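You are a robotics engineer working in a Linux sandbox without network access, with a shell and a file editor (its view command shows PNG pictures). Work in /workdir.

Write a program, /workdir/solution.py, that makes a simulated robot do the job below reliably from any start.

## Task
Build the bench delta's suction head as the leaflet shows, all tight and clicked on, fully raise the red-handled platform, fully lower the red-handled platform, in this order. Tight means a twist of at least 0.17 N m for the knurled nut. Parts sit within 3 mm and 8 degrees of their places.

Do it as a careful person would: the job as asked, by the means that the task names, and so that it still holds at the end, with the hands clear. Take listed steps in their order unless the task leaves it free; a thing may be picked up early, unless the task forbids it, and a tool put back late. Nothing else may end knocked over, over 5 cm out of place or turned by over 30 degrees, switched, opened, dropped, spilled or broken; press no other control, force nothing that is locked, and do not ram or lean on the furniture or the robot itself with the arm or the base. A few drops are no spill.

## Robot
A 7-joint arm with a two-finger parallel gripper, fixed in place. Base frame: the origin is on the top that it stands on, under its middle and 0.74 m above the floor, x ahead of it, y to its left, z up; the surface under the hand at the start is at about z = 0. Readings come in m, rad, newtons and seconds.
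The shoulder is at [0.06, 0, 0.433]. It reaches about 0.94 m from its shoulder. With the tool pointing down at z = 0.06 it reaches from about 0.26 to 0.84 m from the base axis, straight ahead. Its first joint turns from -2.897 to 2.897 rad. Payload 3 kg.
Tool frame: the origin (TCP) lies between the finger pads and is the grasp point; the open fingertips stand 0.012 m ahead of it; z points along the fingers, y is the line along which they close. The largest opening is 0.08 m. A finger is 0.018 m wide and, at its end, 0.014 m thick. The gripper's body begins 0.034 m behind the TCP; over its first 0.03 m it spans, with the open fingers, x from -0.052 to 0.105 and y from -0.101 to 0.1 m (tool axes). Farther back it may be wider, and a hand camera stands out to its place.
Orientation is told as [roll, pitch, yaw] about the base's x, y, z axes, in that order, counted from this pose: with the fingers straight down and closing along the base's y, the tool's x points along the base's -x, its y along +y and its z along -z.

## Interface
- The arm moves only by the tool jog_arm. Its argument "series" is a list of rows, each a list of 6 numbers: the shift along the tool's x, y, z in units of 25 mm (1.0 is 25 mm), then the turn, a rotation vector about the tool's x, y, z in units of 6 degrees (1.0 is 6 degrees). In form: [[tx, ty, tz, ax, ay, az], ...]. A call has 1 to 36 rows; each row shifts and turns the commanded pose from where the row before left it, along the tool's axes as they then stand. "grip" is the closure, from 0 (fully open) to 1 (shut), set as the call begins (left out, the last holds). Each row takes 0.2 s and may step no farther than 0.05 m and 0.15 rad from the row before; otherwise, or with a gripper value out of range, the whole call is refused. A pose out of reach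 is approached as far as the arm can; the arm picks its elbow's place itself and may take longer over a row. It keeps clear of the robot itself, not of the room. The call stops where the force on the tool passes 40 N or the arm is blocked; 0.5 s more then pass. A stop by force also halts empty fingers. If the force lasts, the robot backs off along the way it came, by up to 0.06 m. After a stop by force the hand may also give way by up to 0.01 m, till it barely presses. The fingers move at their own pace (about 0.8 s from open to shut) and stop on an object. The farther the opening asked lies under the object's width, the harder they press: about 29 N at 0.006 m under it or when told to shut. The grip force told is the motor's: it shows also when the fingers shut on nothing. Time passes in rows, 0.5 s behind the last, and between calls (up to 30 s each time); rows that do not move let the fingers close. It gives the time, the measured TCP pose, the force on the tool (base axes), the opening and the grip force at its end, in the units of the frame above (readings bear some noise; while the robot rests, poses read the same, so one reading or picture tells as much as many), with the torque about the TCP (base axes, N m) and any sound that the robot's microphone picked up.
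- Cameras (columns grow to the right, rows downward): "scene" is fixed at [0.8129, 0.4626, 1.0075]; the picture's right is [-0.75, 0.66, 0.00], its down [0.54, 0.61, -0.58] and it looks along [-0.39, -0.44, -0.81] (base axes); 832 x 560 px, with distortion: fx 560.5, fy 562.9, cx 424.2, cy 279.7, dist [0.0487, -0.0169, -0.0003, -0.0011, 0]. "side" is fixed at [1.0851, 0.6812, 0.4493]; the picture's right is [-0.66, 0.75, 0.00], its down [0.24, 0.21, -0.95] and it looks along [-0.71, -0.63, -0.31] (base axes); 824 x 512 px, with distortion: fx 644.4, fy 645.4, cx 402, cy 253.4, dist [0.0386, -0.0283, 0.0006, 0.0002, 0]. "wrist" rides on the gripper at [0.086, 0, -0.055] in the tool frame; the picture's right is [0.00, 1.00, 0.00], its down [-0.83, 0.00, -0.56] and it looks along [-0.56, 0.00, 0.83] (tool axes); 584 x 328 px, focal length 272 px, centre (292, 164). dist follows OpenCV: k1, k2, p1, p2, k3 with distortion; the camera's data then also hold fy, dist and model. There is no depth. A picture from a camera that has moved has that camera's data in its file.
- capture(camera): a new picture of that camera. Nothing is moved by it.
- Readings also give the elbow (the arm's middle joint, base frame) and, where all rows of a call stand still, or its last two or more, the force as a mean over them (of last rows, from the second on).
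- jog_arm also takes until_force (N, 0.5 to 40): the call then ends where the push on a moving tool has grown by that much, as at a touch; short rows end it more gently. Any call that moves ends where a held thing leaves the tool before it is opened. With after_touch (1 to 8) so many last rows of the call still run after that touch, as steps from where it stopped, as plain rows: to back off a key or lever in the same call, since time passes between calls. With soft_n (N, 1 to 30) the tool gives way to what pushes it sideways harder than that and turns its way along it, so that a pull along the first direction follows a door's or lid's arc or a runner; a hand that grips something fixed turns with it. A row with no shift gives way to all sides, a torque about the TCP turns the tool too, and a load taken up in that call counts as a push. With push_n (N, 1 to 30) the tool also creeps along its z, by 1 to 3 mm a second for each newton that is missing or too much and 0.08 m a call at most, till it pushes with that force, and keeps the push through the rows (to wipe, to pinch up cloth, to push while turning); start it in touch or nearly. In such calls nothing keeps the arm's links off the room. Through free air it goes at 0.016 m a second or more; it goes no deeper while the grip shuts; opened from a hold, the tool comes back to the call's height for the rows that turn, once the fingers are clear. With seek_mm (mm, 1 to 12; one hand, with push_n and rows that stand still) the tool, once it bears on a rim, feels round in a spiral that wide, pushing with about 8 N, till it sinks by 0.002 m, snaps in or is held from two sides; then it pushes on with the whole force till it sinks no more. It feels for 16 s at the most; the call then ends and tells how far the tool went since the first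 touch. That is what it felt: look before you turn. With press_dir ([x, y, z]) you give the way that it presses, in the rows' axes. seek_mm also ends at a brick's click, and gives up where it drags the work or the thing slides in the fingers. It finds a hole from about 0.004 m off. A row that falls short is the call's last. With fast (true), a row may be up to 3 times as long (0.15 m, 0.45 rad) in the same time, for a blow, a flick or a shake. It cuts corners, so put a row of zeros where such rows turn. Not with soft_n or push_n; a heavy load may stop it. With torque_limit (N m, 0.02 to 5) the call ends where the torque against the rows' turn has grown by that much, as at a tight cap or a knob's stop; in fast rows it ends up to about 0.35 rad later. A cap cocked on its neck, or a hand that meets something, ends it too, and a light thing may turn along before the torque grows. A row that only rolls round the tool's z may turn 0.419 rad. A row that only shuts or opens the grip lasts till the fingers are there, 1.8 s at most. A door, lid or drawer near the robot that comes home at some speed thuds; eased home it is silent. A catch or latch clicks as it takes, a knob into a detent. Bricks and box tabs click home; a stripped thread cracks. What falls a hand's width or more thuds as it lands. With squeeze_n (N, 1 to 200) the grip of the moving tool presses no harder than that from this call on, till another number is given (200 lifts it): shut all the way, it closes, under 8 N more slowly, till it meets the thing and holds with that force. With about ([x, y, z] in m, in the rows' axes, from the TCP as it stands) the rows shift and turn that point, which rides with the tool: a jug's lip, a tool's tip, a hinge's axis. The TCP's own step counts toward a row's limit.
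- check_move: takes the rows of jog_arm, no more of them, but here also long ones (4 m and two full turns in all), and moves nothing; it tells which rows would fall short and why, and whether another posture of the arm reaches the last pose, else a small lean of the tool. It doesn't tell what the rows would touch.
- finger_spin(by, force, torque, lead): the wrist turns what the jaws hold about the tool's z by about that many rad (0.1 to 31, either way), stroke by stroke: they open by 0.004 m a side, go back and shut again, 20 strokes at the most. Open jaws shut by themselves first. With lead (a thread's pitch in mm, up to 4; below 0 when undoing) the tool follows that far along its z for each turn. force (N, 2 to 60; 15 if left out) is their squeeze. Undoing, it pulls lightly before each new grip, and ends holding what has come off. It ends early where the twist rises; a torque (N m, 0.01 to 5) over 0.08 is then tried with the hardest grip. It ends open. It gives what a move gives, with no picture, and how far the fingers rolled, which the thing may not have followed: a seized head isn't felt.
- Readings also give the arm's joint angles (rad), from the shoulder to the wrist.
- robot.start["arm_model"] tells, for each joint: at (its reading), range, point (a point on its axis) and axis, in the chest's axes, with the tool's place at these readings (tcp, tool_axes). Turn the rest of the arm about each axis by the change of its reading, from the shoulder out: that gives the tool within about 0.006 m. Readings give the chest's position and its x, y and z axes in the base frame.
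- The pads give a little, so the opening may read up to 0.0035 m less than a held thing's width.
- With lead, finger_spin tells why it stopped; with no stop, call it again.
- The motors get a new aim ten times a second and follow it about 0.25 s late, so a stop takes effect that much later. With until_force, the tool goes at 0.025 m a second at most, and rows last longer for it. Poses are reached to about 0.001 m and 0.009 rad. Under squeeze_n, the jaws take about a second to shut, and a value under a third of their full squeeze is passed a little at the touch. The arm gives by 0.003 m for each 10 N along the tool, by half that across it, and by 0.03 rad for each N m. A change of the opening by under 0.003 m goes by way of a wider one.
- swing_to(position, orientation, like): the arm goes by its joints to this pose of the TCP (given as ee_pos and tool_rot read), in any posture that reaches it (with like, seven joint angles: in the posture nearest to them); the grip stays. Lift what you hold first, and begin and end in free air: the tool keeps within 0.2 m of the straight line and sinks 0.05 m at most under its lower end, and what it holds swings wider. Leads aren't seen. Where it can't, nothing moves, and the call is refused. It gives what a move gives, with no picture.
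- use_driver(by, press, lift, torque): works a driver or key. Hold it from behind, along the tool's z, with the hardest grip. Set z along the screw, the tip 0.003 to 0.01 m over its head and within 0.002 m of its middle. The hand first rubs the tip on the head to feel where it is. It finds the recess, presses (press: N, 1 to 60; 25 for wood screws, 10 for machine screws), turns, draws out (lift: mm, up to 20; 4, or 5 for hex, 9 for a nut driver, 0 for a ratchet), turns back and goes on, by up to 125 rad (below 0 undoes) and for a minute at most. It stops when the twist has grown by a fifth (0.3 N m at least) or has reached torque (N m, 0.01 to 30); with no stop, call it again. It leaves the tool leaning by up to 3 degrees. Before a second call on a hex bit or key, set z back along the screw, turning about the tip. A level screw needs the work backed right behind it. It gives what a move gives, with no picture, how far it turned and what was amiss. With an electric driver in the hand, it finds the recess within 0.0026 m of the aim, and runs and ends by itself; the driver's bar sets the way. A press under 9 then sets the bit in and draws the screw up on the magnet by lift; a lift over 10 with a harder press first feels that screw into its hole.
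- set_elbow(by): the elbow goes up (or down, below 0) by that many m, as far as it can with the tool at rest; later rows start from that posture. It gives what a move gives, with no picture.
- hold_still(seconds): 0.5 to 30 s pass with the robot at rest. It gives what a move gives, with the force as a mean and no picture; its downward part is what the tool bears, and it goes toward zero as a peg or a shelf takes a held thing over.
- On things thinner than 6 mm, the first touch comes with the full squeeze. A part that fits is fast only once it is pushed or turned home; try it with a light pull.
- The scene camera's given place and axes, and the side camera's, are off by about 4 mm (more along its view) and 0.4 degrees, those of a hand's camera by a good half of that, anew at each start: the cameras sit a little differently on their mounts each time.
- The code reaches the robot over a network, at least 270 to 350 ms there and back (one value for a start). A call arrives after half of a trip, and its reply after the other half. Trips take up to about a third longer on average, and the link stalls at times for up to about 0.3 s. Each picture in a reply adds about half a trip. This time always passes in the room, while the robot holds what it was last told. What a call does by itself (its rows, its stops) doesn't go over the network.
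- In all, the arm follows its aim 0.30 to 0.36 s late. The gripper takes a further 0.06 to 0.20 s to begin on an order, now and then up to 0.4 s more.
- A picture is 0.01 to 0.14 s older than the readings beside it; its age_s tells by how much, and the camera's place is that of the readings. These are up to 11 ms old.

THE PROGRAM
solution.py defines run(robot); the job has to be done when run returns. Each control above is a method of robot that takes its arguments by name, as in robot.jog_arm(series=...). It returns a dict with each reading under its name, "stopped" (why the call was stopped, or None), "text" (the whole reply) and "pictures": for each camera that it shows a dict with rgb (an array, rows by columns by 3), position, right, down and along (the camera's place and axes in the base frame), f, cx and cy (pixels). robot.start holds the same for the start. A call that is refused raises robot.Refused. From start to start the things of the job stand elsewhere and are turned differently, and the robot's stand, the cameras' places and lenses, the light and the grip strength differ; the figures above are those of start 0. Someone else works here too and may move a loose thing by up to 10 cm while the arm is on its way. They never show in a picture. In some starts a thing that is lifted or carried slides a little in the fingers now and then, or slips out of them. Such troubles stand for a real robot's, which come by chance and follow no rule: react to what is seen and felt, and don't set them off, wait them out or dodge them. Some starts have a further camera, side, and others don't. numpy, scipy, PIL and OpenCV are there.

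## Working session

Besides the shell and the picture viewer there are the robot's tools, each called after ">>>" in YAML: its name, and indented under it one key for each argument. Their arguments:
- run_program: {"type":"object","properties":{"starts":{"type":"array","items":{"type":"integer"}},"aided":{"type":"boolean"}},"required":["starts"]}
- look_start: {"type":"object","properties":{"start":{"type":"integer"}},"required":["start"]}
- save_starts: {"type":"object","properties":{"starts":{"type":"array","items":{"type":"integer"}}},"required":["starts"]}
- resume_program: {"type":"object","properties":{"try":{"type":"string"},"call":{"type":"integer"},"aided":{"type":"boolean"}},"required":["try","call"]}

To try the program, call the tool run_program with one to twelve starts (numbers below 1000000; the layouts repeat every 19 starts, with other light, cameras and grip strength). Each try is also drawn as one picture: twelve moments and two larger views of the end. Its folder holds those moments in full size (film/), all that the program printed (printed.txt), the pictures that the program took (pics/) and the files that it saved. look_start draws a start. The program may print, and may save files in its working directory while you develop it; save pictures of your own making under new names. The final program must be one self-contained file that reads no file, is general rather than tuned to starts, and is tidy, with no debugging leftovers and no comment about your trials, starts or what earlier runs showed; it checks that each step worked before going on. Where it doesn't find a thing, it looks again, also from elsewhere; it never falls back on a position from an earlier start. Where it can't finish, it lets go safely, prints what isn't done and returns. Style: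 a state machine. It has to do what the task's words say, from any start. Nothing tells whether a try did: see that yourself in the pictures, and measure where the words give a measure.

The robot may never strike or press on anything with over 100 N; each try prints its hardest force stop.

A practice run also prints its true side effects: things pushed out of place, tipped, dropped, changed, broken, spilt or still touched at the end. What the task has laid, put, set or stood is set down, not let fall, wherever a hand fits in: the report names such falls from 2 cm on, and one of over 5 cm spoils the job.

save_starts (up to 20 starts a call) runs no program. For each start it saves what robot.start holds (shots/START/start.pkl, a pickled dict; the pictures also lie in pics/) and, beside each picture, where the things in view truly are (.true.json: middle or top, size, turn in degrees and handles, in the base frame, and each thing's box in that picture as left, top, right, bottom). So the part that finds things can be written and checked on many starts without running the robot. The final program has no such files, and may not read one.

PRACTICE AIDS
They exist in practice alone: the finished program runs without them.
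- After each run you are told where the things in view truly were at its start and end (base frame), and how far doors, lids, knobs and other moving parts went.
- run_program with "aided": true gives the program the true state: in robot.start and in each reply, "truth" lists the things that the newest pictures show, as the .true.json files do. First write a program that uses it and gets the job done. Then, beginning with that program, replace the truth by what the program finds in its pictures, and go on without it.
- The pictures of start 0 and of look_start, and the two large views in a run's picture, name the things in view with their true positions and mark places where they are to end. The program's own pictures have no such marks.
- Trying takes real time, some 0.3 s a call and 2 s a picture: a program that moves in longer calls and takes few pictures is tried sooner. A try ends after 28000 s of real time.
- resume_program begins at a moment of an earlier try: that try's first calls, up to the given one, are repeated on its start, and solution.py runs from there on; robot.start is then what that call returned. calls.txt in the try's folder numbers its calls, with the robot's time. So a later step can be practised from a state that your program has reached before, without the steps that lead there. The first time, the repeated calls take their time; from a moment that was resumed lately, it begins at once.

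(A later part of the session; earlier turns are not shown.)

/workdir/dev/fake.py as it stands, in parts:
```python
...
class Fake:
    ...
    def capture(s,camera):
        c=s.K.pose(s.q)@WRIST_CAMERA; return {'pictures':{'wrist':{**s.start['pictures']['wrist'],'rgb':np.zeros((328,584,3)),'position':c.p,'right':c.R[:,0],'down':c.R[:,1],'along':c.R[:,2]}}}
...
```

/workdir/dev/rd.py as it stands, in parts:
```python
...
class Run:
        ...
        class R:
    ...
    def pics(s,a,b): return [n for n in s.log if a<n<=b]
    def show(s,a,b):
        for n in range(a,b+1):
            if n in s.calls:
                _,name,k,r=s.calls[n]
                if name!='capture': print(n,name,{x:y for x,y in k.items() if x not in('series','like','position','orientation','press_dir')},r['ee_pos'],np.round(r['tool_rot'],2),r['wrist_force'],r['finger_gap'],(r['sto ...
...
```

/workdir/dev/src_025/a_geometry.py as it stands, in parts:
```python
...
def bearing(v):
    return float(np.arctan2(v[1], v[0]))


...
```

```bash
cd /workdir; awk '/>> FETCH \[\(.nut., 1\)/{f=1} f' runs/027_start134/log.txt | cut -c1-250 | head -90
```

```text
>> FETCH [('nut', 1)] t 985.7 call 274
examine nut 1 [(0.95, array([0.3637, 0.2056, 0.0115]), 15)]
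examine nut 2 [(0.85, array([0.362 , 0.2047, 0.0138]), 0)]
>> PICK [('nut', 1)] t 997.7 call 280
hover 0.79 [-0.1  0.2  0. ] 1.0
grasp lean 0 opening 0.012 tips 0.0109 lack 0.0
>> MOUNT [('nut', 1)] t 1014.7 call 290
in hand [0.85 0.81] [(array([-0.1, -0.1, -1.2]), 0.5), (array([ 0.3, -0.1, -1.6]), 0.9)]
platform [0.79 0.71] [array([ 0.3, -0. ]), array([ 0.3, -0.1])]
  mount sunk 18.5 of 20.0 aside [ 1.  -0.1] False [4.7, -1.8, -1.2]
  mount sunk 18.5 of 20.0 aside [ 1.  -0.1] False [4.7, -1.8, -1.2]
  mount sunk 18.5 of 20.0 aside [ 1.  -0.1] False [4.7, -1.8, -1.2]
>> CHECK [('nut', 1)] t 1037.0 call 300
over seat [0.34 0.32 0.29 0.32 0.59 0.61 0.62 0.56 0.35] 8.3
>> TIGHTEN [('nut', 1)] t 1037.0 call 301
spin {'stopped': None, 'ee_pos': [0.2567, -0.1376, 0.193], 'tool_rot': [-0.005, -0.009, -0.361], 'fingers rolled': 18.675, 'strokes': 7}
spin {'stopped': None, 'ee_pos': [0.2577, -0.138, 0.1912], 'tool_rot': [-0.004, -0.006, -0.014], 'fingers rolled': 15.359, 'strokes': 6}
   #310 finger_spin {'by': 31.0, 'force': 15, 'torque': 0.26, 'lead': 1.25} the twist at the wrist rose to the torque asked for  [0.2567, -0.1381, 0.1891] [1.1, -0.3, -0.2] 0.035
spin {'stopped': 'the twist at the wrist rose to the torque asked for', 'ee_pos': [0.2567, -0.1381, 0.1891], 'tool_rot': [0.0, 0.0, 3.133], 'fingers rolled': 7.313, 'strokes': 5}
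over seat [0.2  0.2  0.2  0.21 0.19 0.16 0.12 0.22 0.21] 10.9
pressed nut 8.9
TIGHTEN: the nut is not tight on its seat
>> CHECK [('nut', 1)] t 1239.8 call 318
over seat [0.19 0.21 0.19 0.18 0.16 0.19 0.19 0.21 0.18] 1.7
pressed nut 10.6
CHECK: the nut hangs too high on its stud
>> CHECK [('nut', 1)] t 1249.0 call 324
over seat [0.21 0.21 0.2  0.2  0.16 0.22 0.24 0.2  0.17] 9.0
pressed nut 11.1
CHECK: the nut hangs too high on its stud
>> CHECK [('nut', 1)] t 1258.0 call 330
over seat [0.22 0.19 0.21 0.2  0.2  0.23 0.22 0.19 0.19] 7.6
pressed nut 8.6
>> TIGHTEN [('nut', 1)] t 1269.7 call 338
spin {'stopped': None, 'ee_pos': [0.2582, -0.1352, 0.1923], 'tool_rot': [-0.002, -0.01, 1.132], 'fingers rolled': 11.153, 'strokes': 10}
spin {'stopped': None, 'ee_pos': [0.2572, -0.1366, 0.193], 'tool_rot': [-0.012, -0.009, 0.605], 'fingers rolled': 16.232, 'strokes': 6}
spin {'stopped': None, 'ee_pos': [0.2565, -0.1381, 0.1916], 'tool_rot': [-0.003, 0.007, 2.734], 'fingers rolled': 13.561, 'strokes': 7}
spin {'stopped': None, 'ee_pos': [0.257, -0.1381, 0.1907], 'tool_rot': [0.0, 0.007, 2.77], 'fingers rolled': 9.407, 'strokes': 8}
   #347 finger_spin {'by': 31.0, 'force': 15, 'torque': 0.26, 'lead': 1.25} the twist at the wrist rose to the torque asked for  [0.2575, -0.1382, 0.1899] [0.3, -0.9, -0.4] 0.0362
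spin {'stopped': 'the twist at the wrist rose to the torque asked for', 'ee_pos': [0.2575, -0.1382, 0.1899], 'tool_rot': [0.0, 0.012, 3.079], 'fingers rolled': 5.899, 'strokes': 8}
over seat [0.18 0.19 0.23 0.2  0.2  0.21 0.21 0.15 0.15] 2.8
pressed nut 15.1
TIGHTEN: the nut is not tight on its seat
>> CHECK [('nut', 1)] t 1636.4 call 357
over seat [0.2  0.2  0.21 0.22 0.21 0.22 0.25 0.19 0.2 ] 8.9
pressed nut 15.0
CHECK: the nut hangs too high on its stud
>> CHECK [('nut', 1)] t 1644.8 call 363
over seat [0.2  0.17 0.16 0.16 0.16 0.19 0.2  0.16 0.18] 0.3
pressed nut 14.8
CHECK: the nut hangs too high on its stud
>> CHECK [('nut', 1)] t 1653.3 call 369
over seat [0.17 0.16 0.16 0.17 0.18 0.21 0.19 0.15 0.16] 7.4
pressed nut 5.4
>> TIGHTEN [('nut', 1)] t 1665.5 call 377
   #382 finger_spin {'by': 31.0, 'force': 15, 'torque': 0.26, 'lead': 1.25} the twist at the wrist rose to the torque asked for  [0.2572, -0.1372, 0.1873] [-0.5, 0.7, -0.1] 0.0367
spin {'stopped': 'the twist at the wrist rose to the torque asked for', 'ee_pos': [0.2572, -0.1372, 0.1873], 'tool_rot': [0.0, -0.004, -2.498], 'fingers rolled': 11.624, 'strokes': 8}
over seat [0.21 0.19 0.22 0.59 0.54 0.46 0.22 0.18 0.25] 4.8
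pressed nut 0.7
>> FETCH [('nut', 2)] t 1764.8 call 390
examine nut 1 [(0.92, array([0.4814, 0.2861, 0.0031]), 0)]
examine nut 2 [(0.8, array([0.481 , 0.2858, 0.006 ]), 0)]
>> PICK [('nut', 2)] t 1776.9 call 396
hover 0.74 [-0.3 -0.3  0. ] 1.0
grasp lean 0 opening 0.012 tips 0.003 lack 0.0
>> MOUNT [('nut', 2)] t 1796.5 call 406
in hand [0.78 0.74] [(array([ 0.3, -0.1, -0.6]), 0.4), (array([ 0.6, -0.1, -0.8]), 1.1)]
platform [0.4  0.38] [array([ 0.8, -0.5]), array([ 1.8, -2.4])]
  mount sunk 1.9 of 20.0 aside [-0.1 -0.2] False [-0.3, -1.2, 0.4]
  mount sunk 1.9 of 20.0 aside [-0.1 -0.2] False [-0.3, -1.2, 0.4]
  mount sunk 20.3 of 20.0 aside [9.7 1.3] False [0.4, -11.3, 3.0]
>> CHECK [('nut', 2)] t 1829.9 call 416
over seat [0.13 0.14 0.1  0.11 0.13 0.21 0.18 0.21 0.17] 8.0
pressed nut 14.9
CHECK: the nut hangs too high on its stud
>> CHECK [('nut', 2)] t 1841.3 call 424
over seat [0.14 0.14 0.13 0.12 0.12 0.18 0.2  0.17 0.17] 9.0
pressed nut 15.1
CHECK: the nut hangs too high on its stud
>> CHECK [('nut', 2)] t 1852.1 call 432
over seat [0.15 0.14 0.12 0.14 0.16 0.13 0.19 0.2  0.15] 10.5
pressed nut 14.9
CHECK: the nut hangs too high on its stud
>> CHECK [('nut', 2)] t 1863.0 call 440
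over seat [0.15 0.14 0.12 0.12 0.1  0.13 0.2  0.17 0.15] 9.3
   #446 jog_arm {'until_force': 5} stopped in row 9: the force on the tool passed its limit at 40 N (the readings are from af  [0.3359, -0.1807, 0.2085] [-0.5, -0.4, 0.1] 0.0116
pressed nut 15.2
CHECK: the nut hangs too high on its stud
>> CHECK [('nut', 2)] t 1872.6 call 447
over seat [0.13 0.13 0.13 0.12 0.12 0.16 0.19 0.16 0.13] 8.9
```

```bash
cd /workdir; cat src/j_looking.py; cat > dev/t72.py <<'E'
from rd import *
r=Run('027_start134')
print(r.bench.platform.p, np.degrees(bearing(r.bench.platform.R[:,0])))
r.show(290,320)
for n in range(306,312):
    if r.calls[n][1]=='finger_spin': print(n,r.calls[n][3]['joint angles'], r.calls[n][3].get('text'))
print(r.pics(230,425))
E
cd dev; python t72.py; grep -n "platform\|calib" ../runs/027_start134/log.txt | cut -c1-200
```

```text
from i_bench import *  #dev

# ------------------------------------------------------------------- looking

YAWS = np.radians(np.arange(0, 360, 15))


class Gone(Trouble):
    """A part is not where it was taken to be."""


class PlatformLost(Trouble):
    """The platform is not where it was."""


def facing(pose):
    """The yaw of a tool pose, as tool_axes takes it."""
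    return bearing(np.cross(pose.R[:, 1], UP))


class Scout:
    """Takes the wrist camera to where it sees what is needed."""

    def __init__(self, arm, bench):
        self.arm, self.bench = arm, bench

    def look_at(self, point, distance, lean, unlike=(), apart=np.radians(70)):
        """A picture of the point, from a side that differs from those of the views in unlike."""
        arm, terrain = self.arm, self.bench.terrain()
        outward = bearing(point - arm.kin.shoulder)
        options = []
        for farther, other_lean in ((0, 0), (0.04, 0), (0, 0.35), (0.08, 0), (0.08, 0.6), (0.16, 0.3), (0.25, 0.7)):
            for yaw in YAWS[::2] + outward:
                tool = Pose(np.zeros(3), tool_axes(yaw, lean + other_lean))
                camera = tool @ WRIST_CAMERA
                tool = tool.shifted(point - (distance + farther) * camera.axis - camera.p)
                cost, q = arm.posture([tool], terrain)
                likeness = sum(max(0, 1 - abs(wrap(yaw - facing(view.tool))) / apart) for view in unlike)
                sight = point - np.arange(0.06, distance + farther, 0.01)[:, None] * camera.axis
                hidden = ((terrain.clearance(sight, 0.008) < 0) & (sight[:, 2] > LOOSE_HEIGHT)).any() and self.bench.surveyed
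                options.append((cost + 2 * likeness + 6 * farther + other_lean + 4 * hidden, q, tool))
            if min(option[0] for option in options) < 1.3:
                break
        arm.take_up(options, terrain)
        return arm.look()

    def sweep(self, near, radius, height, least):
        """Pictures from above, one after the other, till the table round a place has been shown."""
        bench, plan = self.bench, self.bench.plan
        grid = plan.grid()
        reach, from_wall = flat(grid - bench.shoulder), bench.from_wall(grid)
        todo = (reach < 0.9) & (from_wall > 0.15) & ~plan.footprint(STAND) & (flat(grid - near) < radius)
        if bench.platform is not None:
            todo &= flat(grid - bench.platform.p) > 0.13
        spots = (reach > 0.28) & (reach < 0.72) & (from_wall > 0.25)
        for _ in range(24):
            on_table = bench.on_table
            gain = cv2.filter2D(np.float32(todo & on_table), -1, np.float32(disc(0.5 * height / plan.cell)))
            gain *= spots & (cv2.erode(np.uint8(on_table), disc(0.15 / plan.cell)) > 0)
            if gain.max() < least:
                return
            spot = grid.reshape(-1, 3)[np.argmax(gain / (1 + flat(grid - self.arm.pose.p)))]
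            spots &= flat(grid - spot) > 0.4 * height
            todo &= flat(grid - spot) > 0.3 * height
            try:
                view = self.look_at(spot, height, np.radians(-25))
            except NoWay:
                continue
            bench.note_table(view)
            bench.overviews = [view] + bench.overviews[:11]
            shown = cv2.erode(np.uint8(bench.open_ground(view, grid)), disc(2)) > 0
            todo &= ~(shown & (flat(grid - view.eye) < 0.8 * height))
            yield view

    def calibrate(self):
        """Measures the platform from several sides, and with it how the wrist camera sits."""
        bench, views = self.bench, []
        for lean, distance in ((-25, 0.2), (0, 0.2), (-20, 0.17), (15, 0.2), (-25, 0.26)):
            view = self.look_at(bench.platform.p + UP * 0.02, distance, np.radians(lean), views[-3:])
            _, pose = slide(bench.outline, bench.platform, view, 0.015)
            bench.platform = fit(bench.outline, pose, [view], vec(0.005, 0.005, 0, 0, 0, 0.03), (5, 3))
            views.append(view)
        bench.platform = fit(bench.outline, bench.platform, views, vec(0.005, 0.005, 0.001, 0, 0, 0.03),
                             (10, 8, 6, 4, 3, 2, 1.5, 1.5),
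                             mount_spread=vec(0.003, 0.003, 0.004, 0.005, 0.005, 0.005, 0.003))
        if support(bench.outline, bench.platform, views)[0] < 0.4:
            raise PlatformLost("the close pictures don't bear out the platform's place")

    def check_platform(self, view):
        """Brings the platform's pose up to date with a close picture."""
        bench = self.bench
        view = view.without([bench.platform.world(pose.world(piece))
                             for shape, pose in bench.mounted if isinstance(shape, Lathe) for piece in shape.pieces()])
        poses = [fit(bench.outline, bench.platform, [view], vec(0.0005, 0.0005, 0, 0, 0, 0.005), (3, 2, 1.5)),
                 fit(bench.outline, slide(bench.outline, bench.platform, view, 0.008, 2.0)[1], [view],
                     vec(0.003, 0.003, 0, 0, 0, 0.05), (8, 5, 3, 2, 1.5))]
        shares = [support(bench.outline, pose, [view])[0] - 0.08 * i for i, pose in enumerate(poses)]
        note("platform", np.round(shares, 2), [np.round(bench.platform.local(pose.p)[:2] * 1000, 1) for pose in poses])  #dev
        if max(shares) < 0.3:
            raise PlatformLost("the platform is not where it was")
        bench.platform = poses[np.argmax(shares)]

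    def over_seat(self, kind, stud, view):
        """How far a part that is on a stud stands over its seat; infinite where none is seen."""
        seat = self.bench.platform @ seat_of(kind, stud)
        spread = vec(0.0004, 0.0004, 0.001, 0, 0, 0)
        poses = [fit(SHAPES[kind], seat.shifted(UP * z), [view], spread, (2, 1.5)) for z in np.arange(0, 0.0121, 0.0015)]
        merits = [merit(kind, pose, [view]) for pose in poses]
        note("over seat", np.round(merits, 2), round((poses[np.argmax(merits)].p[2] - seat.p[2]) * 1000, 1))  #dev
        return poses[np.argmax(merits)].p[2] - seat.p[2] if max(merits) > 0.4 else np.inf

    def examine(self, kind, place):
        """Looks closely at what may be a part of this kind; gives the Part, or None."""
        views = []
        for distance, lean in ((0.22, -22), (0.16, 0), (0.16, -12), (0.15, 10)):
            views.insert(0, self.look_at(place, distance, np.radians(lean), views))
            near = [there for _, other, there in self.bench.note_parts(views[0])
                    if other == kind and flat(there - place) < SHAPES[kind].radius + 0.008]
            if len(views) == 1:
                place = min(near, key=lambda there: flat(there - place), default=place)
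            found = locate(kind, place, views)
            note("examine", kind, len(views), [(round(m, 2), np.round(p.p, 4), round(np.degrees(p.tilt))) for m, p in found[:1]])  #dev
            if not found or found[0][0] < 0.4 or len(views) == 2 and merit(kind, found[0][1], views[:1]) < 0.3:
                return None
            best, part = found[0][0], Part(kind, found[0][1], views)
            place = part.pose.p
            if len(views) > 1 and best > 0.7 and part.upright:
                break
        rivals = [other for other in PALE if kind in PALE and other != kind]
        if any(rating > best for other in rivals for rating, _ in locate(other, place, views)[:1]):
            return None
        return part if best > 0.5 else None

    def confirm(self, part):
        """Brings the part's pose up to date with a last picture before the grasp, unless a fixture hides it."""
        kind, view = part.kind, self.arm.look().without(self.bench.fixtures())
        if support(part.shape, part.pose, [view])[1] < 0.35:
            note("hover hidden")  #dev
            return
        pose = fit(part.shape, part.pose, [view], vec(0.002, 0.002, 0, 0, 0, 0.02 * is_star(kind)), (4, 3, 2, 1.5))
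        note("hover", round(merit(kind, pose, [view]), 2), np.round((pose.p - part.pose.p) * 1000, 1), round(support(part.shape, part.pose, [view])[1], 2))  #dev
        if merit(kind, pose, [view]) < 0.3:
            self.bench.note_parts(view)
            raise Gone(f"the {kind} is no longer where it was")
        part.pose = pose
        part.glimpses.append(view)
[ 0.3109 -0.1355  0.1374] -0.04921455749533218
290 jog_arm {} [0.362, 0.2059, 0.0485] [0.   0.01 1.84] [0.9, 0.7, -0.5] 0.0215  
291 jog_arm {'until_force': 15} [0.3619, 0.206, 0.0712] [0.   0.01 1.84] [-0.2, 0.2, 0.0] 0.0218  
292 swing_to {} [0.4453, 0.0651, 0.178] [-0.22  0.17  2.28] [-0.1, 0.6, 0.2] 0.0218  
293 swing_to {} [0.2576, -0.1341, 0.2503] [ 0.   -0.    2.61] [0.4, 0.5, 0.0] 0.0218  
294 swing_to {} [0.2577, -0.134, 0.2295] [ 0.   -0.    2.61] [0.1, -0.5, 0.1] 0.0218  
296 jog_arm {} [0.258, -0.1352, 0.2146] [0.   0.01 2.61] [-0.9, -0.3, -0.1] 0.0218  
297 jog_arm {'until_force': 6} [0.2583, -0.1353, 0.1949] [0.   0.01 2.61] [0.0, 0.0, 0.0] 0.0218  
298 jog_arm {'until_force': 6} [0.2588, -0.135, 0.1922] [0.   0.01 2.61] [4.7, -1.8, -1.2] 0.0218 stopped in row 6: the force on the tool changed by as much a 
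299 jog_arm {'grip': 0.5775000000000001} [0.2588, -0.135, 0.1921] [0.   0.01 2.61] [-0.7, 0.4, 0.4] 0.0333  
300 jog_arm {'until_force': 6} [0.259, -0.1347, 0.2301] [0.   0.01 2.61] [-0.9, -0.1, -0.3] 0.0333  
302 swing_to {} [0.2577, -0.1351, 0.223] [0.   0.   2.61] [0.3, 1.0, 0.5] 0.0333  
303 jog_arm {'grip': 0.5650000000000001} [0.2577, -0.135, 0.2229] [0.   0.   2.61] [0.4, 0.0, 0.2] 0.0345  
304 jog_arm {} [0.2588, -0.1354, 0.2227] [0.   0.   2.61] [0.3, -0.1, 1.0] 0.0345  
305 jog_arm {} [0.2571, -0.1342, 0.2219] [0.   0.   2.61] [0.7, -0.4, 0.1] 0.0345  
306 jog_arm {} [0.2578, -0.1347, 0.2229] [0.   0.   2.61] [0.3, 0.5, -0.8] 0.0345  
307 jog_arm {'until_force': 4} [0.2588, -0.1358, 0.1928] [0.   0.   2.61] [0.3, 0.6, -0.5] 0.0345  
308 finger_spin {'by': 31.0, 'force': 15, 'torque': 0.26, 'lead': 1.25} [0.2567, -0.1376, 0.193] [-0.   -0.01 -0.36] [0.9, -0.3, 0.3] 0.0349  
309 finger_spin {'by': 31.0, 'force': 15, 'torque': 0.26, 'lead': 1.25} [0.2577, -0.138, 0.1912] [-0.   -0.01 -0.01] [1.0, -0.5, 0.3] 0.0349  
310 finger_spin {'by': 31.0, 'force': 15, 'torque': 0.26, 'lead': 1.25} [0.2567, -0.1381, 0.1891] [0.   0.   3.13] [1.1, -0.3, -0.2] 0.035 the twist at the wrist rose to the torque asked for 
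311 jog_arm {'grip': 0.5650000000000001} [0.2568, -0.1381, 0.1891] [0.   0.   3.13] [-0.9, -1.1, -0.7] 0.035  
312 jog_arm {'until_force': 6} [0.2568, -0.1373, 0.2226] [0.   0.   3.13] [0.4, -0.5, -0.2] 0.035  
314 swing_to {} [0.2583, -0.1348, 0.2202] [ 0.   -0.    2.88] [-0.4, -0.7, -0.2] 0.035  
315 jog_arm {'grip': 0.855} [0.2582, -0.1349, 0.2202] [ 0.   -0.    2.88] [-0.5, -0.3, 0.8] 0.0121  
316 jog_arm {} [0.2582, -0.1349, 0.2202] [ 0.   -0.    2.88] [0.8, -0.1, -0.5] 0.0121  
317 jog_arm {'until_force': 5} [0.2583, -0.136, 0.2022] [ 0.   -0.    2.88] [-0.9, -2.6, -1.5] 0.0123 stopped in row 12: the force on the tool changed by as much  
318 jog_arm {'until_force': 10} [0.258, -0.1348, 0.22] [0.   0.   2.88] [-0.7, -0.3, 0.5] 0.0121  
320 swing_to {} [0.2581, -0.1347, 0.22] [ 0.   -0.    2.88] [0.3, 0.1, 0.6] 0.0121  
308 [0.635, 0.499, -1.506, 2.847, -1.993, -0.552, 1.562] time_s: 1114.0
ee_pos: [0.2567, -0.1376, 0.193]
tool_rot: [-0.005, -0.009, -0.361]
wrist_force: [0.9, -0.3, 0.3]
mean force: [0.41, 0.05, 0.14]
torque: [0.01, -0.01, 0.02]
finger_gap: 0.0349
grip_force: 0.0
joint angles: [0.635, 0.499, -1.506, 2.847, -1.993, -0.552, 1.562]
elbow: [0.2332, 0.0273, 0.7077]
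chest position: [0.0002, -0.0001, 0.433]
chest axes: [[1.0, 0.0, 0.0], [0.0, 1.0, 0.0], [0.0, 0.0, 1.0]]
fingers rolled: 18.675
strokes: 7
309 [0.621, 0.522, -1.491, 2.845, -1.97, -0.569, 1.196] time_s: 1177.3
ee_pos: [0.2577, -0.138, 0.1912]
tool_rot: [-0.004, -0.006, -0.014]
wrist_force: [1.0, -0.5, 0.3]
mean force: [-0.32, 0.21, -0.11]
torque: [0.01, -0.04, 0.01]
finger_gap: 0.0349
grip_force: 0.1
joint angles: [0.621, 0.522, -1.491, 2.845, -1.97, -0.569, 1.196]
elbow: [0.2414, 0.0284, 0.7041]
chest position: [0.0002, -0.0001, 0.433]
chest axes: [[1.0, 0.0, 0.0], [0.0, 1.0, 0.0], [0.0, 0.0, 1.0]]
fingers rolled: 15.359
strokes: 6
310 [0.054, 0.185, -0.792, 2.697, -2.737, -0.34, -1.103] time_s: 1226.5
ee_pos: [0.2567, -0.1381, 0.1891]
tool_rot: [0.0, 0.0, 3.133]
wrist_force: [1.1, -0.3, -0.2]
mean force: [-0.1, 0.03, -0.05]
torque: [-0.02, 0.03, -0.03]
finger_gap: 0.035
grip_force: 0.1
joint angles: [0.054, 0.185, -0.792, 2.697, -2.737, -0.34, -1.103]
elbow: [0.1803, -0.0522, 0.7321]
chest position: [0.0002, -0.0001, 0.433]
chest axes: [[1.0, 0.0, 0.0], [0.0, 1.0, 0.0], [0.0, 0.0, 1.0]]
fingers rolled: 7.313
strokes: 5
stopped: the twist at the wrist rose to the torque asked for
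[233, 235, 238, 252, 260, 274, 278, 280, 283, 295, 301, 313, 319, 325, 331, 350, 358, 364, 370, 385, 394, 396, 399, 409, 417, 425]
12:platform [0.79 0.71] [array([0. , 0.1]), array([0. , 0.1])]
26:platform [0.77 0.69] [array([-0.2, -0. ]), array([-0.2, -0. ])]
40:platform [0.79 0.7 ] [array([ 0.1, -0.1]), array([ 0.1, -0.1])]
54:platform [0.71 0.63] [array([-0. ,  0.1]), array([-0. ,  0.1])]
68:platform [0.75 0.67] [array([ 0. , -0.3]), array([ 0. , -0.3])]
82:platform [0.78 0.72] [array([-0.1,  0. ]), array([-0.1,  0. ])]
96:platform [0.82 0.74] [array([0. , 0.2]), array([0. , 0.2])]
119:platform [0.77 0.71] [array([-0.1,  0.1]), array([-0.2,  0.1])]
141:platform [0.79 0.71] [array([ 0.3, -0. ]), array([ 0.3, -0.1])]
200:platform [0.4  0.38] [array([ 0.8, -0.5]), array([ 1.8, -2.4])]
278:Not done: mount a nut, mount a muffler, mount a cup, mount a cup, mount a cup, raise the platform, lower the platform
```

```bash
cd /workdir; cp solution.py dev/solution_027.py; cat > dev/replay_tpl.py <<'E'
import pickle, cv2, numpy as np
NAME, A, B = "027_start120", 330, 391
def run(robot):
    calls = pickle.loads(bytes.fromhex(CALLS))
    for n, name, k in calls:
        r = getattr(robot, name)(**k)
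        if name != "capture":
            p = robot.capture(camera="scene")["pictures"]["scene"]["rgb"]
            cv2.imwrite(f"s{n}.jpg", np.asarray(p)[..., ::-1])
            print(n, name, r["ee_pos"], r["wrist_force"], r["stopped"], r.get("heard"))
E
python - <<'E'
import pickle
d=pickle.load(open('/workdir/runs/027_start120/data.pkl','rb'))
calls=[(c[0],c[1],c[2]) for c in d['calls'] if 330<c[0]<=391 and c[1]!='capture']
open('/workdir/solution.py','w').write(f'CALLS="{pickle.dumps(calls).hex()}"\n'+open('/workdir/dev/replay_tpl.py').read())
E
sed -n 329,333p runs/027_start120/calls.txt | cut -c1-150
```

```text
329 1102.2 s swing_to
330 1102.5 s capture
331 1109.9 s swing_to
332 1111.2 s jog_arm
333 1113.8 s jog_arm
```

>>> resume_program:
  try: "027_start120"
  call: 330

```text
start 120: the program ran to its end; ended at 1233 s after 100 calls; force stops 0; side effects: head nut is still touched; picture: runs/028_start120/film.png
truly, at the start (base frame, m): bench delta middle [0.45, 0.366, 0.035], turned 79.0 degrees; star gasket middle [0.692, 0.396, 0.023], turned 174.0 degrees; star manifold middle [0.763, 0.246, 0.014], turned -133.0 degrees; brass filter middle [0.036, 0.359, 0.007], turned -178.0 degrees; brass filter middle [0.187, 0.474, 0.007], turned 114.0 degrees; brass filter middle [0.029, 0.395, 0.007], turned -165.0 degrees; blue ejector middle [0.25, 0.365, 0.015], turned 102.0 degrees; knurled nut middle [0.185, 0.233, 0.015], turned -103.0 degrees; knurled nut middle [0.258, 0.304, 0.015], turned -17.0 degrees; knurled nut middle [0.273, 0.466, 0.011], turned 123.0 degrees; knurled nut middle [0.129, 0.455, 0.015], turned -130.0 degrees; small suction cup middle [0.136, 0.266, 0.022], turned 113.0 degrees; small suction cup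 middle [0.203, 0.418, 0.022], turned -60.0 degrees; small suction cup middle [0.035, 0.267, 0.014], turned 138.0 degrees; white muffler middle [0.233, 0.196, 0.008], turned 5.0 degrees; red-handled platform middle [0.463, 0.363, 0.137], slid to 0.0004 (shut 0.0, open 0.06)
truly, at the end (base frame, m): bench delta middle [0.45, 0.366, 0.035], turned 79.0 degrees; star gasket middle [0.455, 0.354, 0.141], turned -161.0 degrees; star manifold middle [0.455, 0.354, 0.149], turned -161.0 degrees; brass filter middle [0.467, 0.317, 0.162], turned 171.0 degrees; brass filter middle [0.484, 0.406, 0.162], turned 104.0 degrees; brass filter middle [0.398, 0.375, 0.162], turned -178.0 degrees; blue ejector middle [0.449, 0.367, 0.162], turned 93.0 degrees; knurled nut middle [0.399, 0.376, 0.175], turned 123.0 degrees; knurled nut middle [0.45, 0.366, 0.175], turned -73.0 degrees; knurled nut middle [0.458, 0.348, 0.261], turned -14.0 degrees; knurled nut middle [0.484, 0.405, 0.175], turned -130.0 degrees; small suction cup middle [0.135, 0.264, 0.022], turned 113.0 degrees; small suction cup middle [0.201, 0.416, 0.022], turned -60.0 degrees; small suction cup middle [0.035, 0.267, 0.014], turned 138.0 degrees; white muffler middle [0.233, 0.196, 0.008], turned 5.0 degrees; red-handled platform middle [0.463, 0.364, 0.137], slid to -0.0 (shut 0.0, open 0.06)
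truly, parts that move: red-handled platform slides from 0 (shut) to 60 (open) mm: 0.4 at the start, -0 to 0.4 on the way, -0 at the end
4, 0.08] [0.5, 0.5, 0.1] None None
351 swing_to [0.3718, 0.1227, 0.0913] [0.4, -0.7, 0.7] None None
352 jog_arm [0.3717, 0.1227, 0.0913] [-0.3, 0.5, -0.8] None None
353 jog_arm [0.3717, 0.1228, 0.0654] [-1.1, 0.6, -0.5] None None
355 jog_arm [0.3713, 0.1222, 0.0318] [0.8, 0.0, -0.1] None None
356 jog_arm [0.3712, 0.1221, 0.0319] [-0.2, -0.4, 0.4] None None
357 jog_arm [0.3709, 0.1227, 0.0321] [-0.3, -0.3, 0.3] None None
358 jog_arm [0.3715, 0.122, 0.032] [0.7, -0.7, -0.1] None None
359 jog_arm [0.3723, 0.1227, 0.0153] [0.5, 0.5, -0.5] None None
360 jog_arm [0.3723, 0.1226, 0.0153] [0.6, 1.0, -0.7] None None
361 jog_arm [0.3717, 0.1225, 0.0408] [-0.2, 0.1, -0.1] None None
362 jog_arm [0.3719, 0.1225, 0.0703] [-0.5, -0.2, 0.2] None None
363 swing_to [0.372, 0.1223, 0.1502] [-0.4, -0.7, 0.4] None None
364 swing_to [0.374, 0.1213, 0.172] [0.4, -1.0, 0.5] None None
366 swing_to [0.3715, 0.1232, 0.1074] [0.1, 0.6, 0.1] None None
367 jog_arm [0.373, 0.1239, 0.0301] [-0.5, -0.6, 0.2] stopped in row 17: the arm was blocked (hand on something outside); the commanded pose is now the measured one None
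368 jog_arm [0.375, 0.1243, 0.0284] [0.5, -0.8, -0.3] stopped in row 6: the arm was blocked (hand on something outside); the commanded pose is now the measured one None
369 jog_arm [0.375, 0.1242, 0.0284] [-0.9, 0.2, 0.6] None None
370 jog_arm [0.375, 0.1242, 0.0284] [-0.2, -0.5, 0.1] None None
371 jog_arm [0.3741, 0.1234, 0.0586] [-0.2, 0.4, -0.4] None None
372 jog_arm [0.3739, 0.1235, 0.0828] [0.0, 0.1, -0.2] None None
373 swing_to [0.3813, 0.1228, 0.1438] [0.2, 0.2, 0.3] None None
375 swing_to [0.3735, 0.1184, 0.0867] [0.6, -0.2, 0.0] None None
377 swing_to [0.3712, 0.1226, 0.0667] [-0.6, 0.1, -0.6] None None
378 jog_arm [0.3712, 0.1224, 0.0667] [-1.0, 0.5, -0.2] None None
380 jog_arm [0.3711, 0.1217, 0.0315] [0.5, 0.1, -0.6] None None
381 jog_arm [0.371, 0.1218, 0.0315] [0.4, 0.6, 1.0] None None
382 jog_arm [0.3717, 0.1224, 0.0325] [-0.3, -1.3, -0.2] None None
383 jog_arm [0.3713, 0.1217, 0.0314] [0.1, 0.3, -0.5] None None
384 jog_arm [0.372, 0.1223, 0.015] [-0.1, 0.5, 0.3] None None
385 jog_arm [0.3717, 0.1222, 0.0149] [-0.1, -0.5, 0.5] None None
386 jog_arm [0.3714, 0.1221, 0.0398] [-0.6, 0.2, 0.3] None None
387 jog_arm [0.3718, 0.1228, 0.0694] [0.5, -0.1, 0.2] None None
388 swing_to [0.3717, 0.1221, 0.2502] [-0.7, 0.0, 0.0] None None
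389 swing_to [0.4683, 0.3173, 0.2288] [-0.6, -0.2, -0.5] None None
391 swing_to [0.4579, 0.348, 0.2702] [0.7, -1.0, -0.2] None None
```

```bash
cd /workdir; cp dev/solution_027.py solution.py; cat > dev/t73.py <<'E'
import pickle,glob,numpy as np,re
np.set_printoptions(precision=2,suppress=True,linewidth=200,legacy='1.25')
rows=[]
for f in sorted(glob.glob('/workdir/runs/02[567]_start*/data.pkl')):
    try: d=pickle.load(open(f,'rb'))
    except Exception as e: print(f,e); continue
    C=d['calls']; i=0
    while i<len(C):
        if C[i][1]=='finger_spin':
            s=C[i-1][3]; j=i; seq=[]
            while C[j][1]=='finger_spin' or C[j+1][1]=='finger_spin':
                if C[j][1]=='finger_spin': seq.append(C[j][3])
                j+=1
            p0=np.array(s['ee_pos']); dr=[np.linalg.norm((np.array(r['ee_pos'])-p0)[:2])*1000 for r in seq]
            q0=np.array(s['joint angles']); dq=max(np.abs(np.array(r['joint angles'])-q0)[:6].max() for r in seq)
            rows.append((max(dr),f.split('/')[-2],C[i][0],np.round(dr,1),round(np.hypot(p0[0]-.06,p0[1]),3),q0,round(dq,2),[r['strokes'] for r in seq]))
            i=j
        i+=1
pickle.dump(rows,open('/workdir/dev/spins.pkl','wb'))
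rows.sort(key=lambda r:-r[0])
for r in rows[:16]: print(*r[1:])
print(len(rows),np.percentile([r[0] for r in rows],[50,75,90,95]))
print('dq'); 
for r in sorted(rows,key=lambda r:-r[6])[:10]: print(*r[1:])
print('near'); 
for r in sorted(rows,key=lambda r:r[4])[:10]: print(*r[1:])
S=[]
for f in sorted(glob.glob('/workdir/runs/02[567]_start*/log.txt')):
    for m in re.finditer(r'^platform \[\s*(\S+)\s+(\S+)\s*\] (.*)',open(f).read(),re.M): S.append((max(float(m.group(1)),float(m.group(2))),f.split('/')[-2],m.group(0)))
S.sort(); print(len(S),np.percentile([s[0] for s in S],[1,5,25,50]))
for s in S[:22]: print(s[1:])
E
python dev/t73.py; python -c "
import pickle; d=pickle.load(open('/workdir/runs/027_start134/data.pkl','rb')); print(d['start']['arm_model']['range'])"
```

```text
025_start115 327 [5.1 6.2 7.1] 0.241 [ 0.42  0.27 -1.22  2.74 -2.42 -0.39 -0.95] 0.46 [7, 6, 4]
027_start134 343 [0.  1.7 3.4 3.1 3.1] 0.24 [ 0.43  0.26 -1.23  2.74 -2.46 -0.39 -1.17] 0.43 [10, 6, 7, 8, 8]
027_start134 308 [2.8 2.5 3.1] 0.241 [ 0.42  0.27 -1.23  2.74 -2.44 -0.39 -0.93] 0.47 [7, 6, 5]
026_start125 244 [0.5 0.8 2.8 0.2] 0.455 [ 0.07  0.22  0.    2.54 -0.01  0.38  0.08] 1.16 [7, 6, 8, 5]
027_start135 405 [2.5 2.1 2.1] 0.361 [ 0.35  0.06 -1.    2.84  0.19  0.27 -1.09] 0.47 [7, 6, 4]
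027_start132 285 [1.7 1.3 2.3] 0.31 [-0.59 -0.09 -0.06  3.   -0.01  0.23 -1.42] 0.33 [7, 6, 5]
025_start114 369 [1.9 1.8 2.3 2. ] 0.351 [ 0.44  0.   -0.82  2.88  0.03  0.27 -0.41] 0.65 [7, 6, 5, 6]
027_start136 284 [0.6 0.9 2.2] 0.429 [-0.43  0.16  0.    2.63 -0.    0.35 -0.17] 0.9 [7, 6, 4]
025_start122 214 [2.2 2.2 2. ] 0.4 [ 0.49  0.11 -0.34  2.72  0.12  0.32  0.04] 0.5 [7, 6, 7]
026_start123 315 [2.2 1.8 1.9] 0.264 [-1.42  0.29  1.04  2.65  2.5  -0.42 -1.37] 0.66 [7, 6, 5]
027_start134 382 [2.1] 0.24 [ 0.38  0.27 -1.19  2.75 -2.43 -0.38 -1.2 ] 0.36 [8]
026_start120 244 [2.  0.5 0.4] 0.586 [ 0.71  0.48  0.05  2.08 -0.03  0.58  0.21] 0.38 [7, 6, 5]
027_start120 241 [2.  0.7 0.4] 0.586 [ 0.71  0.48  0.05  2.08 -0.05  0.59  0.28] 0.48 [7, 6, 5]
026_start121 237 [0.9 1.7 0.6] 0.32 [ 0.71 -0.06 -0.05  2.97 -0.    0.24 -0.65] 0.44 [7, 6, 5]
027_start134 267 [0.6 1.1 0.7 1.7 0.9] 0.29 [ 0.41  0.31 -0.87  2.56 -2.57 -0.45 -0.97] 0.49 [7, 6, 6, 6, 3]
027_start133 353 [1.1 1.2 1.6] 0.352 [ 0.42  0.02 -0.78  2.87  0.05  0.26 -0.41] 0.51 [7, 6, 4]
114 [0.97 1.35 1.99 2.3 ]
dq
025_start114 213 [0.4 1.2 0.7] 0.312 [-0.29 -0.09  0.02  2.99 -0.01  0.23 -1.84] 1.37 [6, 6, 5]
025_start130 267 [0.4 0.2 0.3] 0.396 [-0.87  0.22  1.02  2.71 -0.54  0.37 -0.4 ] 1.17 [7, 6, 5]
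026_start125 244 [0.5 0.8 2.8 0.2] 0.455 [ 0.07  0.22  0.    2.54 -0.01  0.38  0.08] 1.16 [7, 6, 8, 5]
026_start131 336 [0.6 1.4 1.2 0.9] 0.436 [-1.59  0.18 -0.03  2.61  0.02  0.35 -0.84] 1.12 [7, 6, 5, 3]
027_start132 350 [1.  1.1 0.7 0.8] 0.398 [-0.58  0.1  -0.03  2.73  0.    0.31  0.43] 1.08 [6, 6, 5, 4]
026_start127 291 [1.1 1.  1.6] 0.42 [-1.44  0.14 -0.13  2.66  0.07  0.34 -0.94] 1.06 [7, 6, 4]
026_start126 219 [0.6 0.4 0.5] 0.426 [-0.73  0.16  0.05  2.64 -0.02  0.34 -0.39] 1.06 [7, 6, 6]
026_start127 210 [0.3 0.4 0.4] 0.453 [-1.41  0.21 -0.07  2.55  0.03  0.38 -1.32] 1.04 [7, 6, 7]
026_start127 249 [0.8 1.3 1.2] 0.442 [-1.36  0.18 -0.02  2.59  0.01  0.37 -1.74] 1.03 [7, 6, 5]
026_start125 282 [1.5 0.9 1.1] 0.434 [-0.12  0.17 -0.01  2.61  0.    0.36  0.13] 1.01 [7, 6, 4]
near
026_start123 360 [1.1 1.3 1. ] 0.236 [ 0.13  0.25 -1.23  2.76 -2.46 -0.37 -0.95] 0.35 [6, 6, 5]
027_start134 343 [0.  1.7 3.4 3.1 3.1] 0.24 [ 0.43  0.26 -1.23  2.74 -2.46 -0.39 -1.17] 0.43 [10, 6, 7, 8, 8]
027_start134 382 [2.1] 0.24 [ 0.38  0.27 -1.19  2.75 -2.43 -0.38 -1.2 ] 0.36 [8]
025_start115 327 [5.1 6.2 7.1] 0.241 [ 0.42  0.27 -1.22  2.74 -2.42 -0.39 -0.95] 0.46 [7, 6, 4]
027_start134 308 [2.8 2.5 3.1] 0.241 [ 0.42  0.27 -1.23  2.74 -2.44 -0.39 -0.93] 0.47 [7, 6, 5]
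027_start137 294 [1.3 1.  1.6] 0.262 [ 0.54  0.28 -1.04  2.66 -2.52 -0.41 -0.79] 0.56 [7, 6, 4]
025_start114 294 [1.5 1.1 0.7] 0.262 [ 0.54  0.27 -1.04  2.66 -2.52 -0.41 -0.81] 0.51 [7, 6, 4]
027_start133 314 [0.7 0.5 0.6] 0.262 [ 0.51  0.27 -1.01  2.66 -2.51 -0.4  -1.06] 0.53 [7, 6, 5]
025_start118 298 [0.4 0.4 0.6] 0.262 [ 0.54  0.29 -1.05  2.67 -2.48 -0.41 -1.09] 0.5 [7, 6, 3]
026_start123 315 [2.2 1.8 1.9] 0.264 [-1.42  0.29  1.04  2.65  2.5  -0.42 -1.37] 0.66 [7, 6, 5]
426 [0.56 0.67 0.74 0.78]
('027_start120', 'platform [0.08 0.06] [array([-0.2,  0.1]), array([-15. ,  -2.4])]')
('027_start139', 'platform [0.21 0.19] [array([ 0.1, -0. ]), array([-10.6,  -8.7])]')
('027_start134', 'platform [0.4  0.38] [array([ 0.8, -0.5]), array([ 1.8, -2.4])]')
('027_start137', 'platform [0.45 0.38] [array([-0.1,  0.5]), array([-0.7, -1.3])]')
('027_start133', 'platform [0.56 0.52] [array([0.6, 1. ]), array([0.8, 1.3])]')
('027_start135', 'platform [0.52 0.56] [array([ 0.8, -1.2]), array([ 0.6, -2.3])]')
('027_start139', 'platform [0.58 0.51] [array([0.1, 0.1]), array([0.1, 0.1])]')
('025_start115', 'platform [0.62 0.52] [array([-0.1, -0.5]), array([-0.7, -0.9])]')
('027_start120', 'platform [0.62 0.6 ] [array([ 0. , -0.7]), array([ 0.4, -1.1])]')
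('025_start115', 'platform [0.13 0.63] [array([-0.2,  0.1]), array([-2. , -4.4])]')
('027_start132', 'platform [0.63 0.56] [array([-0.2, -0.1]), array([-0.4, -0.2])]')
('025_start114', 'platform [0.64 0.58] [array([0.1, 0.6]), array([0.1, 0.9])]')
('026_start127', 'platform [0.64 0.6 ] [array([-0.5, -0. ]), array([-0.7, -0.1])]')
('026_start131', 'platform [0.64 0.57] [array([0.5, 0.2]), array([0.8, 0.4])]')
('027_start136', 'platform [0.64 0.57] [array([-0.1, -0.3]), array([-0.1, -0.4])]')
('025_start122', 'platform [0.65 0.59] [array([-0.6, -0. ]), array([-0.7, -0. ])]')
('026_start120', 'platform [0.65 0.56] [array([-0. , -0.4]), array([-0.1, -0.4])]')
('025_start117', 'platform [0.66 0.61] [array([ 0.1, -0.2]), array([ 0.1, -0.3])]')
('027_start132', 'platform [0.66 0.58] [array([-0.1,  0. ]), array([-0.2,  0.1])]')
('027_start135', 'platform [0.66 0.61] [array([-1. ,  2.1]), array([-1.2,  2.4])]')
('027_start138', 'platform [0.66 0.58] [array([ 0. , -0.2]), array([-0. , -0.2])]')
('025_start115', 'platform [0.67 0.6 ] [array([-0. ,  0.1]), array([-0. ,  0.1])]')
[[-2.86234, 2.86234], [-1.72788, 1.72788], [-2.86234, 2.86234], [0.10472, 3.03687], [-2.86234, 2.86234], [-0.57596, 3.12414], [-3.64774, 2.07694]]
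```

```bash
cd /workdir; cat > dev/t74.py <<'E'
import pickle,glob,numpy as np,re
np.set_printoptions(precision=2,suppress=True,linewidth=200,legacy='1.25')
for name,n in (('025_start115',327),('027_start134',343),('027_start135',405),('027_start132',285),('025_start114',369),('026_start123',315),('026_start123',360),('025_start118',298),('026_start126',219),('026_start120',244)):
    d=pickle.load(open(f'/workdir/runs/{name}/data.pkl','rb')); C={c[0]:c for c in d['calls']}
    s=C[n-1][3]; print(name,np.array(s['joint angles']),round(s['tool_rot'][2],2))
    while C.get(n,(0,0))[1]=='finger_spin':
        r=C[n][3]; print('    ',np.array(r['joint angles']),round(r['tool_rot'][2],2),(np.array(r['ee_pos'])-s['ee_pos'])*1000,r['fingers rolled'],r['strokes'],round(C[n][2]['by'],1),round(r['time_s']-C[n-1][3]['time_s'])); n+=1
E
python dev/t74.py
```

```text
025_start115 [ 0.42  0.27 -1.22  2.74 -2.42 -0.39 -0.95] 2.62
     [ 0.58  0.52 -1.47  2.84 -1.98 -0.57  1.52] -0.34 [-3.1 -4.  -1.3] 18.675 7 31.0 69
     [ 0.59  0.5  -1.47  2.85 -1.97 -0.54  1.66] -0.5 [-2.8 -5.5 -3.2] 15.882 6 31.0 65
     [ 0.53  0.42 -1.41  2.81 -2.09 -0.48  0.8 ] 0.48 [-3.6 -6.1 -3.2] 5.236 4 30.6 39
027_start134 [ 0.43  0.26 -1.23  2.74 -2.46 -0.39 -1.17] 2.88
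     [ 0.5   0.32 -1.34  2.78 -2.27 -0.43  0.36] 1.13 [ 0.   0.  -1.2] 11.153 10 31.0 78
     [ 0.62  0.46 -1.5   2.84 -2.03 -0.52  0.62] 0.6 [-1.  -1.4 -0.5] 16.232 6 31.0 67
     [ 0.2   0.2  -0.98  2.72 -2.63 -0.35 -0.84] 2.73 [-1.7 -2.9 -1.9] 13.561 7 31.0 73
     [ 0.17  0.19 -0.93  2.71 -2.67 -0.35 -0.83] 2.77 [-1.2 -2.9 -2.8] 9.407 8 31.0 64
     [ 0.06  0.18 -0.81  2.7  -2.72 -0.33 -1.08] 3.08 [-0.7 -3.  -3.6] 5.899 8 31.0 62
027_start135 [ 0.35  0.06 -1.    2.84  0.19  0.27 -1.09] 0.26
     [ 0.73  0.2  -1.27  2.81  0.66  0.33  2.06] 3.06 [-0.6  2.4 -2.5] 19.199 7 31.0 70
     [ 0.66  0.19 -1.2   2.81  0.65  0.3   2.07] 3.05 [-0.7  2.  -5.3] 15.708 6 29.5 67
     [ 0.54  0.15 -1.1   2.83  0.53  0.28  1.88] -2.95 [-0.4  2.1 -6.3] 5.917 4 15.4 42
027_start132 [-0.59 -0.09 -0.06  3.   -0.01  0.23 -1.42] 0.79
     [-0.67 -0.06  0.03  2.99 -0.04  0.23  1.94] -2.54 [-1.6 -0.5 -6.4] 19.024 7 31.0 68
     [-0.53 -0.05 -0.12  2.99 -0.05  0.22  1.78] -2.38 [-1.3 -0.1 -9.1] 15.533 6 25.5 65
     [-0.29 -0.05 -0.38  2.99 -0.11  0.22 -1.1 ] 0.54 [-2.2 -0.7 -9.7] 7.54 5 11.9 50
025_start114 [ 0.44  0.   -0.82  2.88  0.03  0.27 -0.41] 0.0
     [-0.02  0.02 -0.36  2.88  0.03  0.25  1.71] -2.11 [ 0.2 -1.9 -3.7] 17.802 7 31.0 71
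     [-0.07  0.03 -0.3   2.88  0.02  0.22  1.73] -2.12 [ 0.  -1.8 -7.3] 15.708 6 30.4 65
     [-0.08  0.04 -0.29  2.87  0.04  0.23  1.5 ] -1.9 [ 0.  -2.3 -9.6] 12.339 5 12.3 59
026_start123 [-1.42  0.29  1.04  2.65  2.5  -0.42 -1.37] -1.57
     [-0.93  0.2   0.45  2.61  2.88 -0.35  1.68] 1.22 [ 2.  -0.8 -4.1] 19.199 7 31.0 68
     [-0.84  0.21  0.37  2.61  2.87 -0.34  1.7 ] 1.22 [ 1.6 -0.8 -8.6] 15.708 6 27.3 64
026_start123 [ 0.13  0.25 -1.23  2.76 -2.46 -0.37 -0.95] 2.36
     [ 0.26  0.42 -1.41  2.82 -2.11 -0.48 -0.45] 1.48 [ 0.6 -0.9 -3.2] 16.581 6 31.0 66
     [ 0.19  0.37 -1.35  2.82 -2.13 -0.45 -0.62] 1.65 [ 0.8 -1.  -6.6] 15.533 6 24.3 65
025_start118 [ 0.54  0.29 -1.05  2.67 -2.48 -0.41 -1.09] 3.12
     [ 0.8   0.53 -1.38  2.77 -1.98 -0.57  1.52] -0.02 [ 0.4  0.2 -4.2] 18.85 7 31.0 68
     [ 0.81  0.54 -1.38  2.77 -1.98 -0.57  1.72] -0.2 [ 0.2  0.3 -5.7] 15.882 6 21.4 66
     [ 0.72  0.43 -1.28  2.73 -2.13 -0.49  1.15] 0.51 [ 0.4  0.4 -6. ] 2.531 3 13.8 26
026_start126 [-0.73  0.16  0.05  2.64 -0.02  0.34 -0.39] -0.26
     [-0.11  0.2  -0.51  2.63  0.26  0.34  1.67] -2.52 [ 0.2  0.6 -3.4] 17.977 7 31.0 68
     [ 0.34  0.32 -0.89  2.6   0.64  0.41  2.09] 3.07 [-0.1  0.4 -6.3] 16.406 6 25.7 66
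     [-0.17  0.21 -0.45  2.63  0.28  0.33  0.17] -1.05 [-0.3  0.4 -8.3] 7.086 6 11.1 60
026_start120 [ 0.71  0.48  0.05  2.08 -0.03  0.58  0.21] 0.58
     [ 1.09  0.51 -0.32  2.08  0.29  0.59  2.08] -1.51 [-0.6  1.9 -2.8] 17.802 7 31.0 66
     [ 1.09  0.52 -0.32  2.08  0.31  0.57  2.07] -1.52 [ 0.1  0.5 -5.7] 15.708 6 30.4 64
     [ 0.5   0.51  0.26  2.09 -0.22  0.56 -0.32] 1.23 [-0.2  0.4 -6.4] 4.224 5 15.8 45
```

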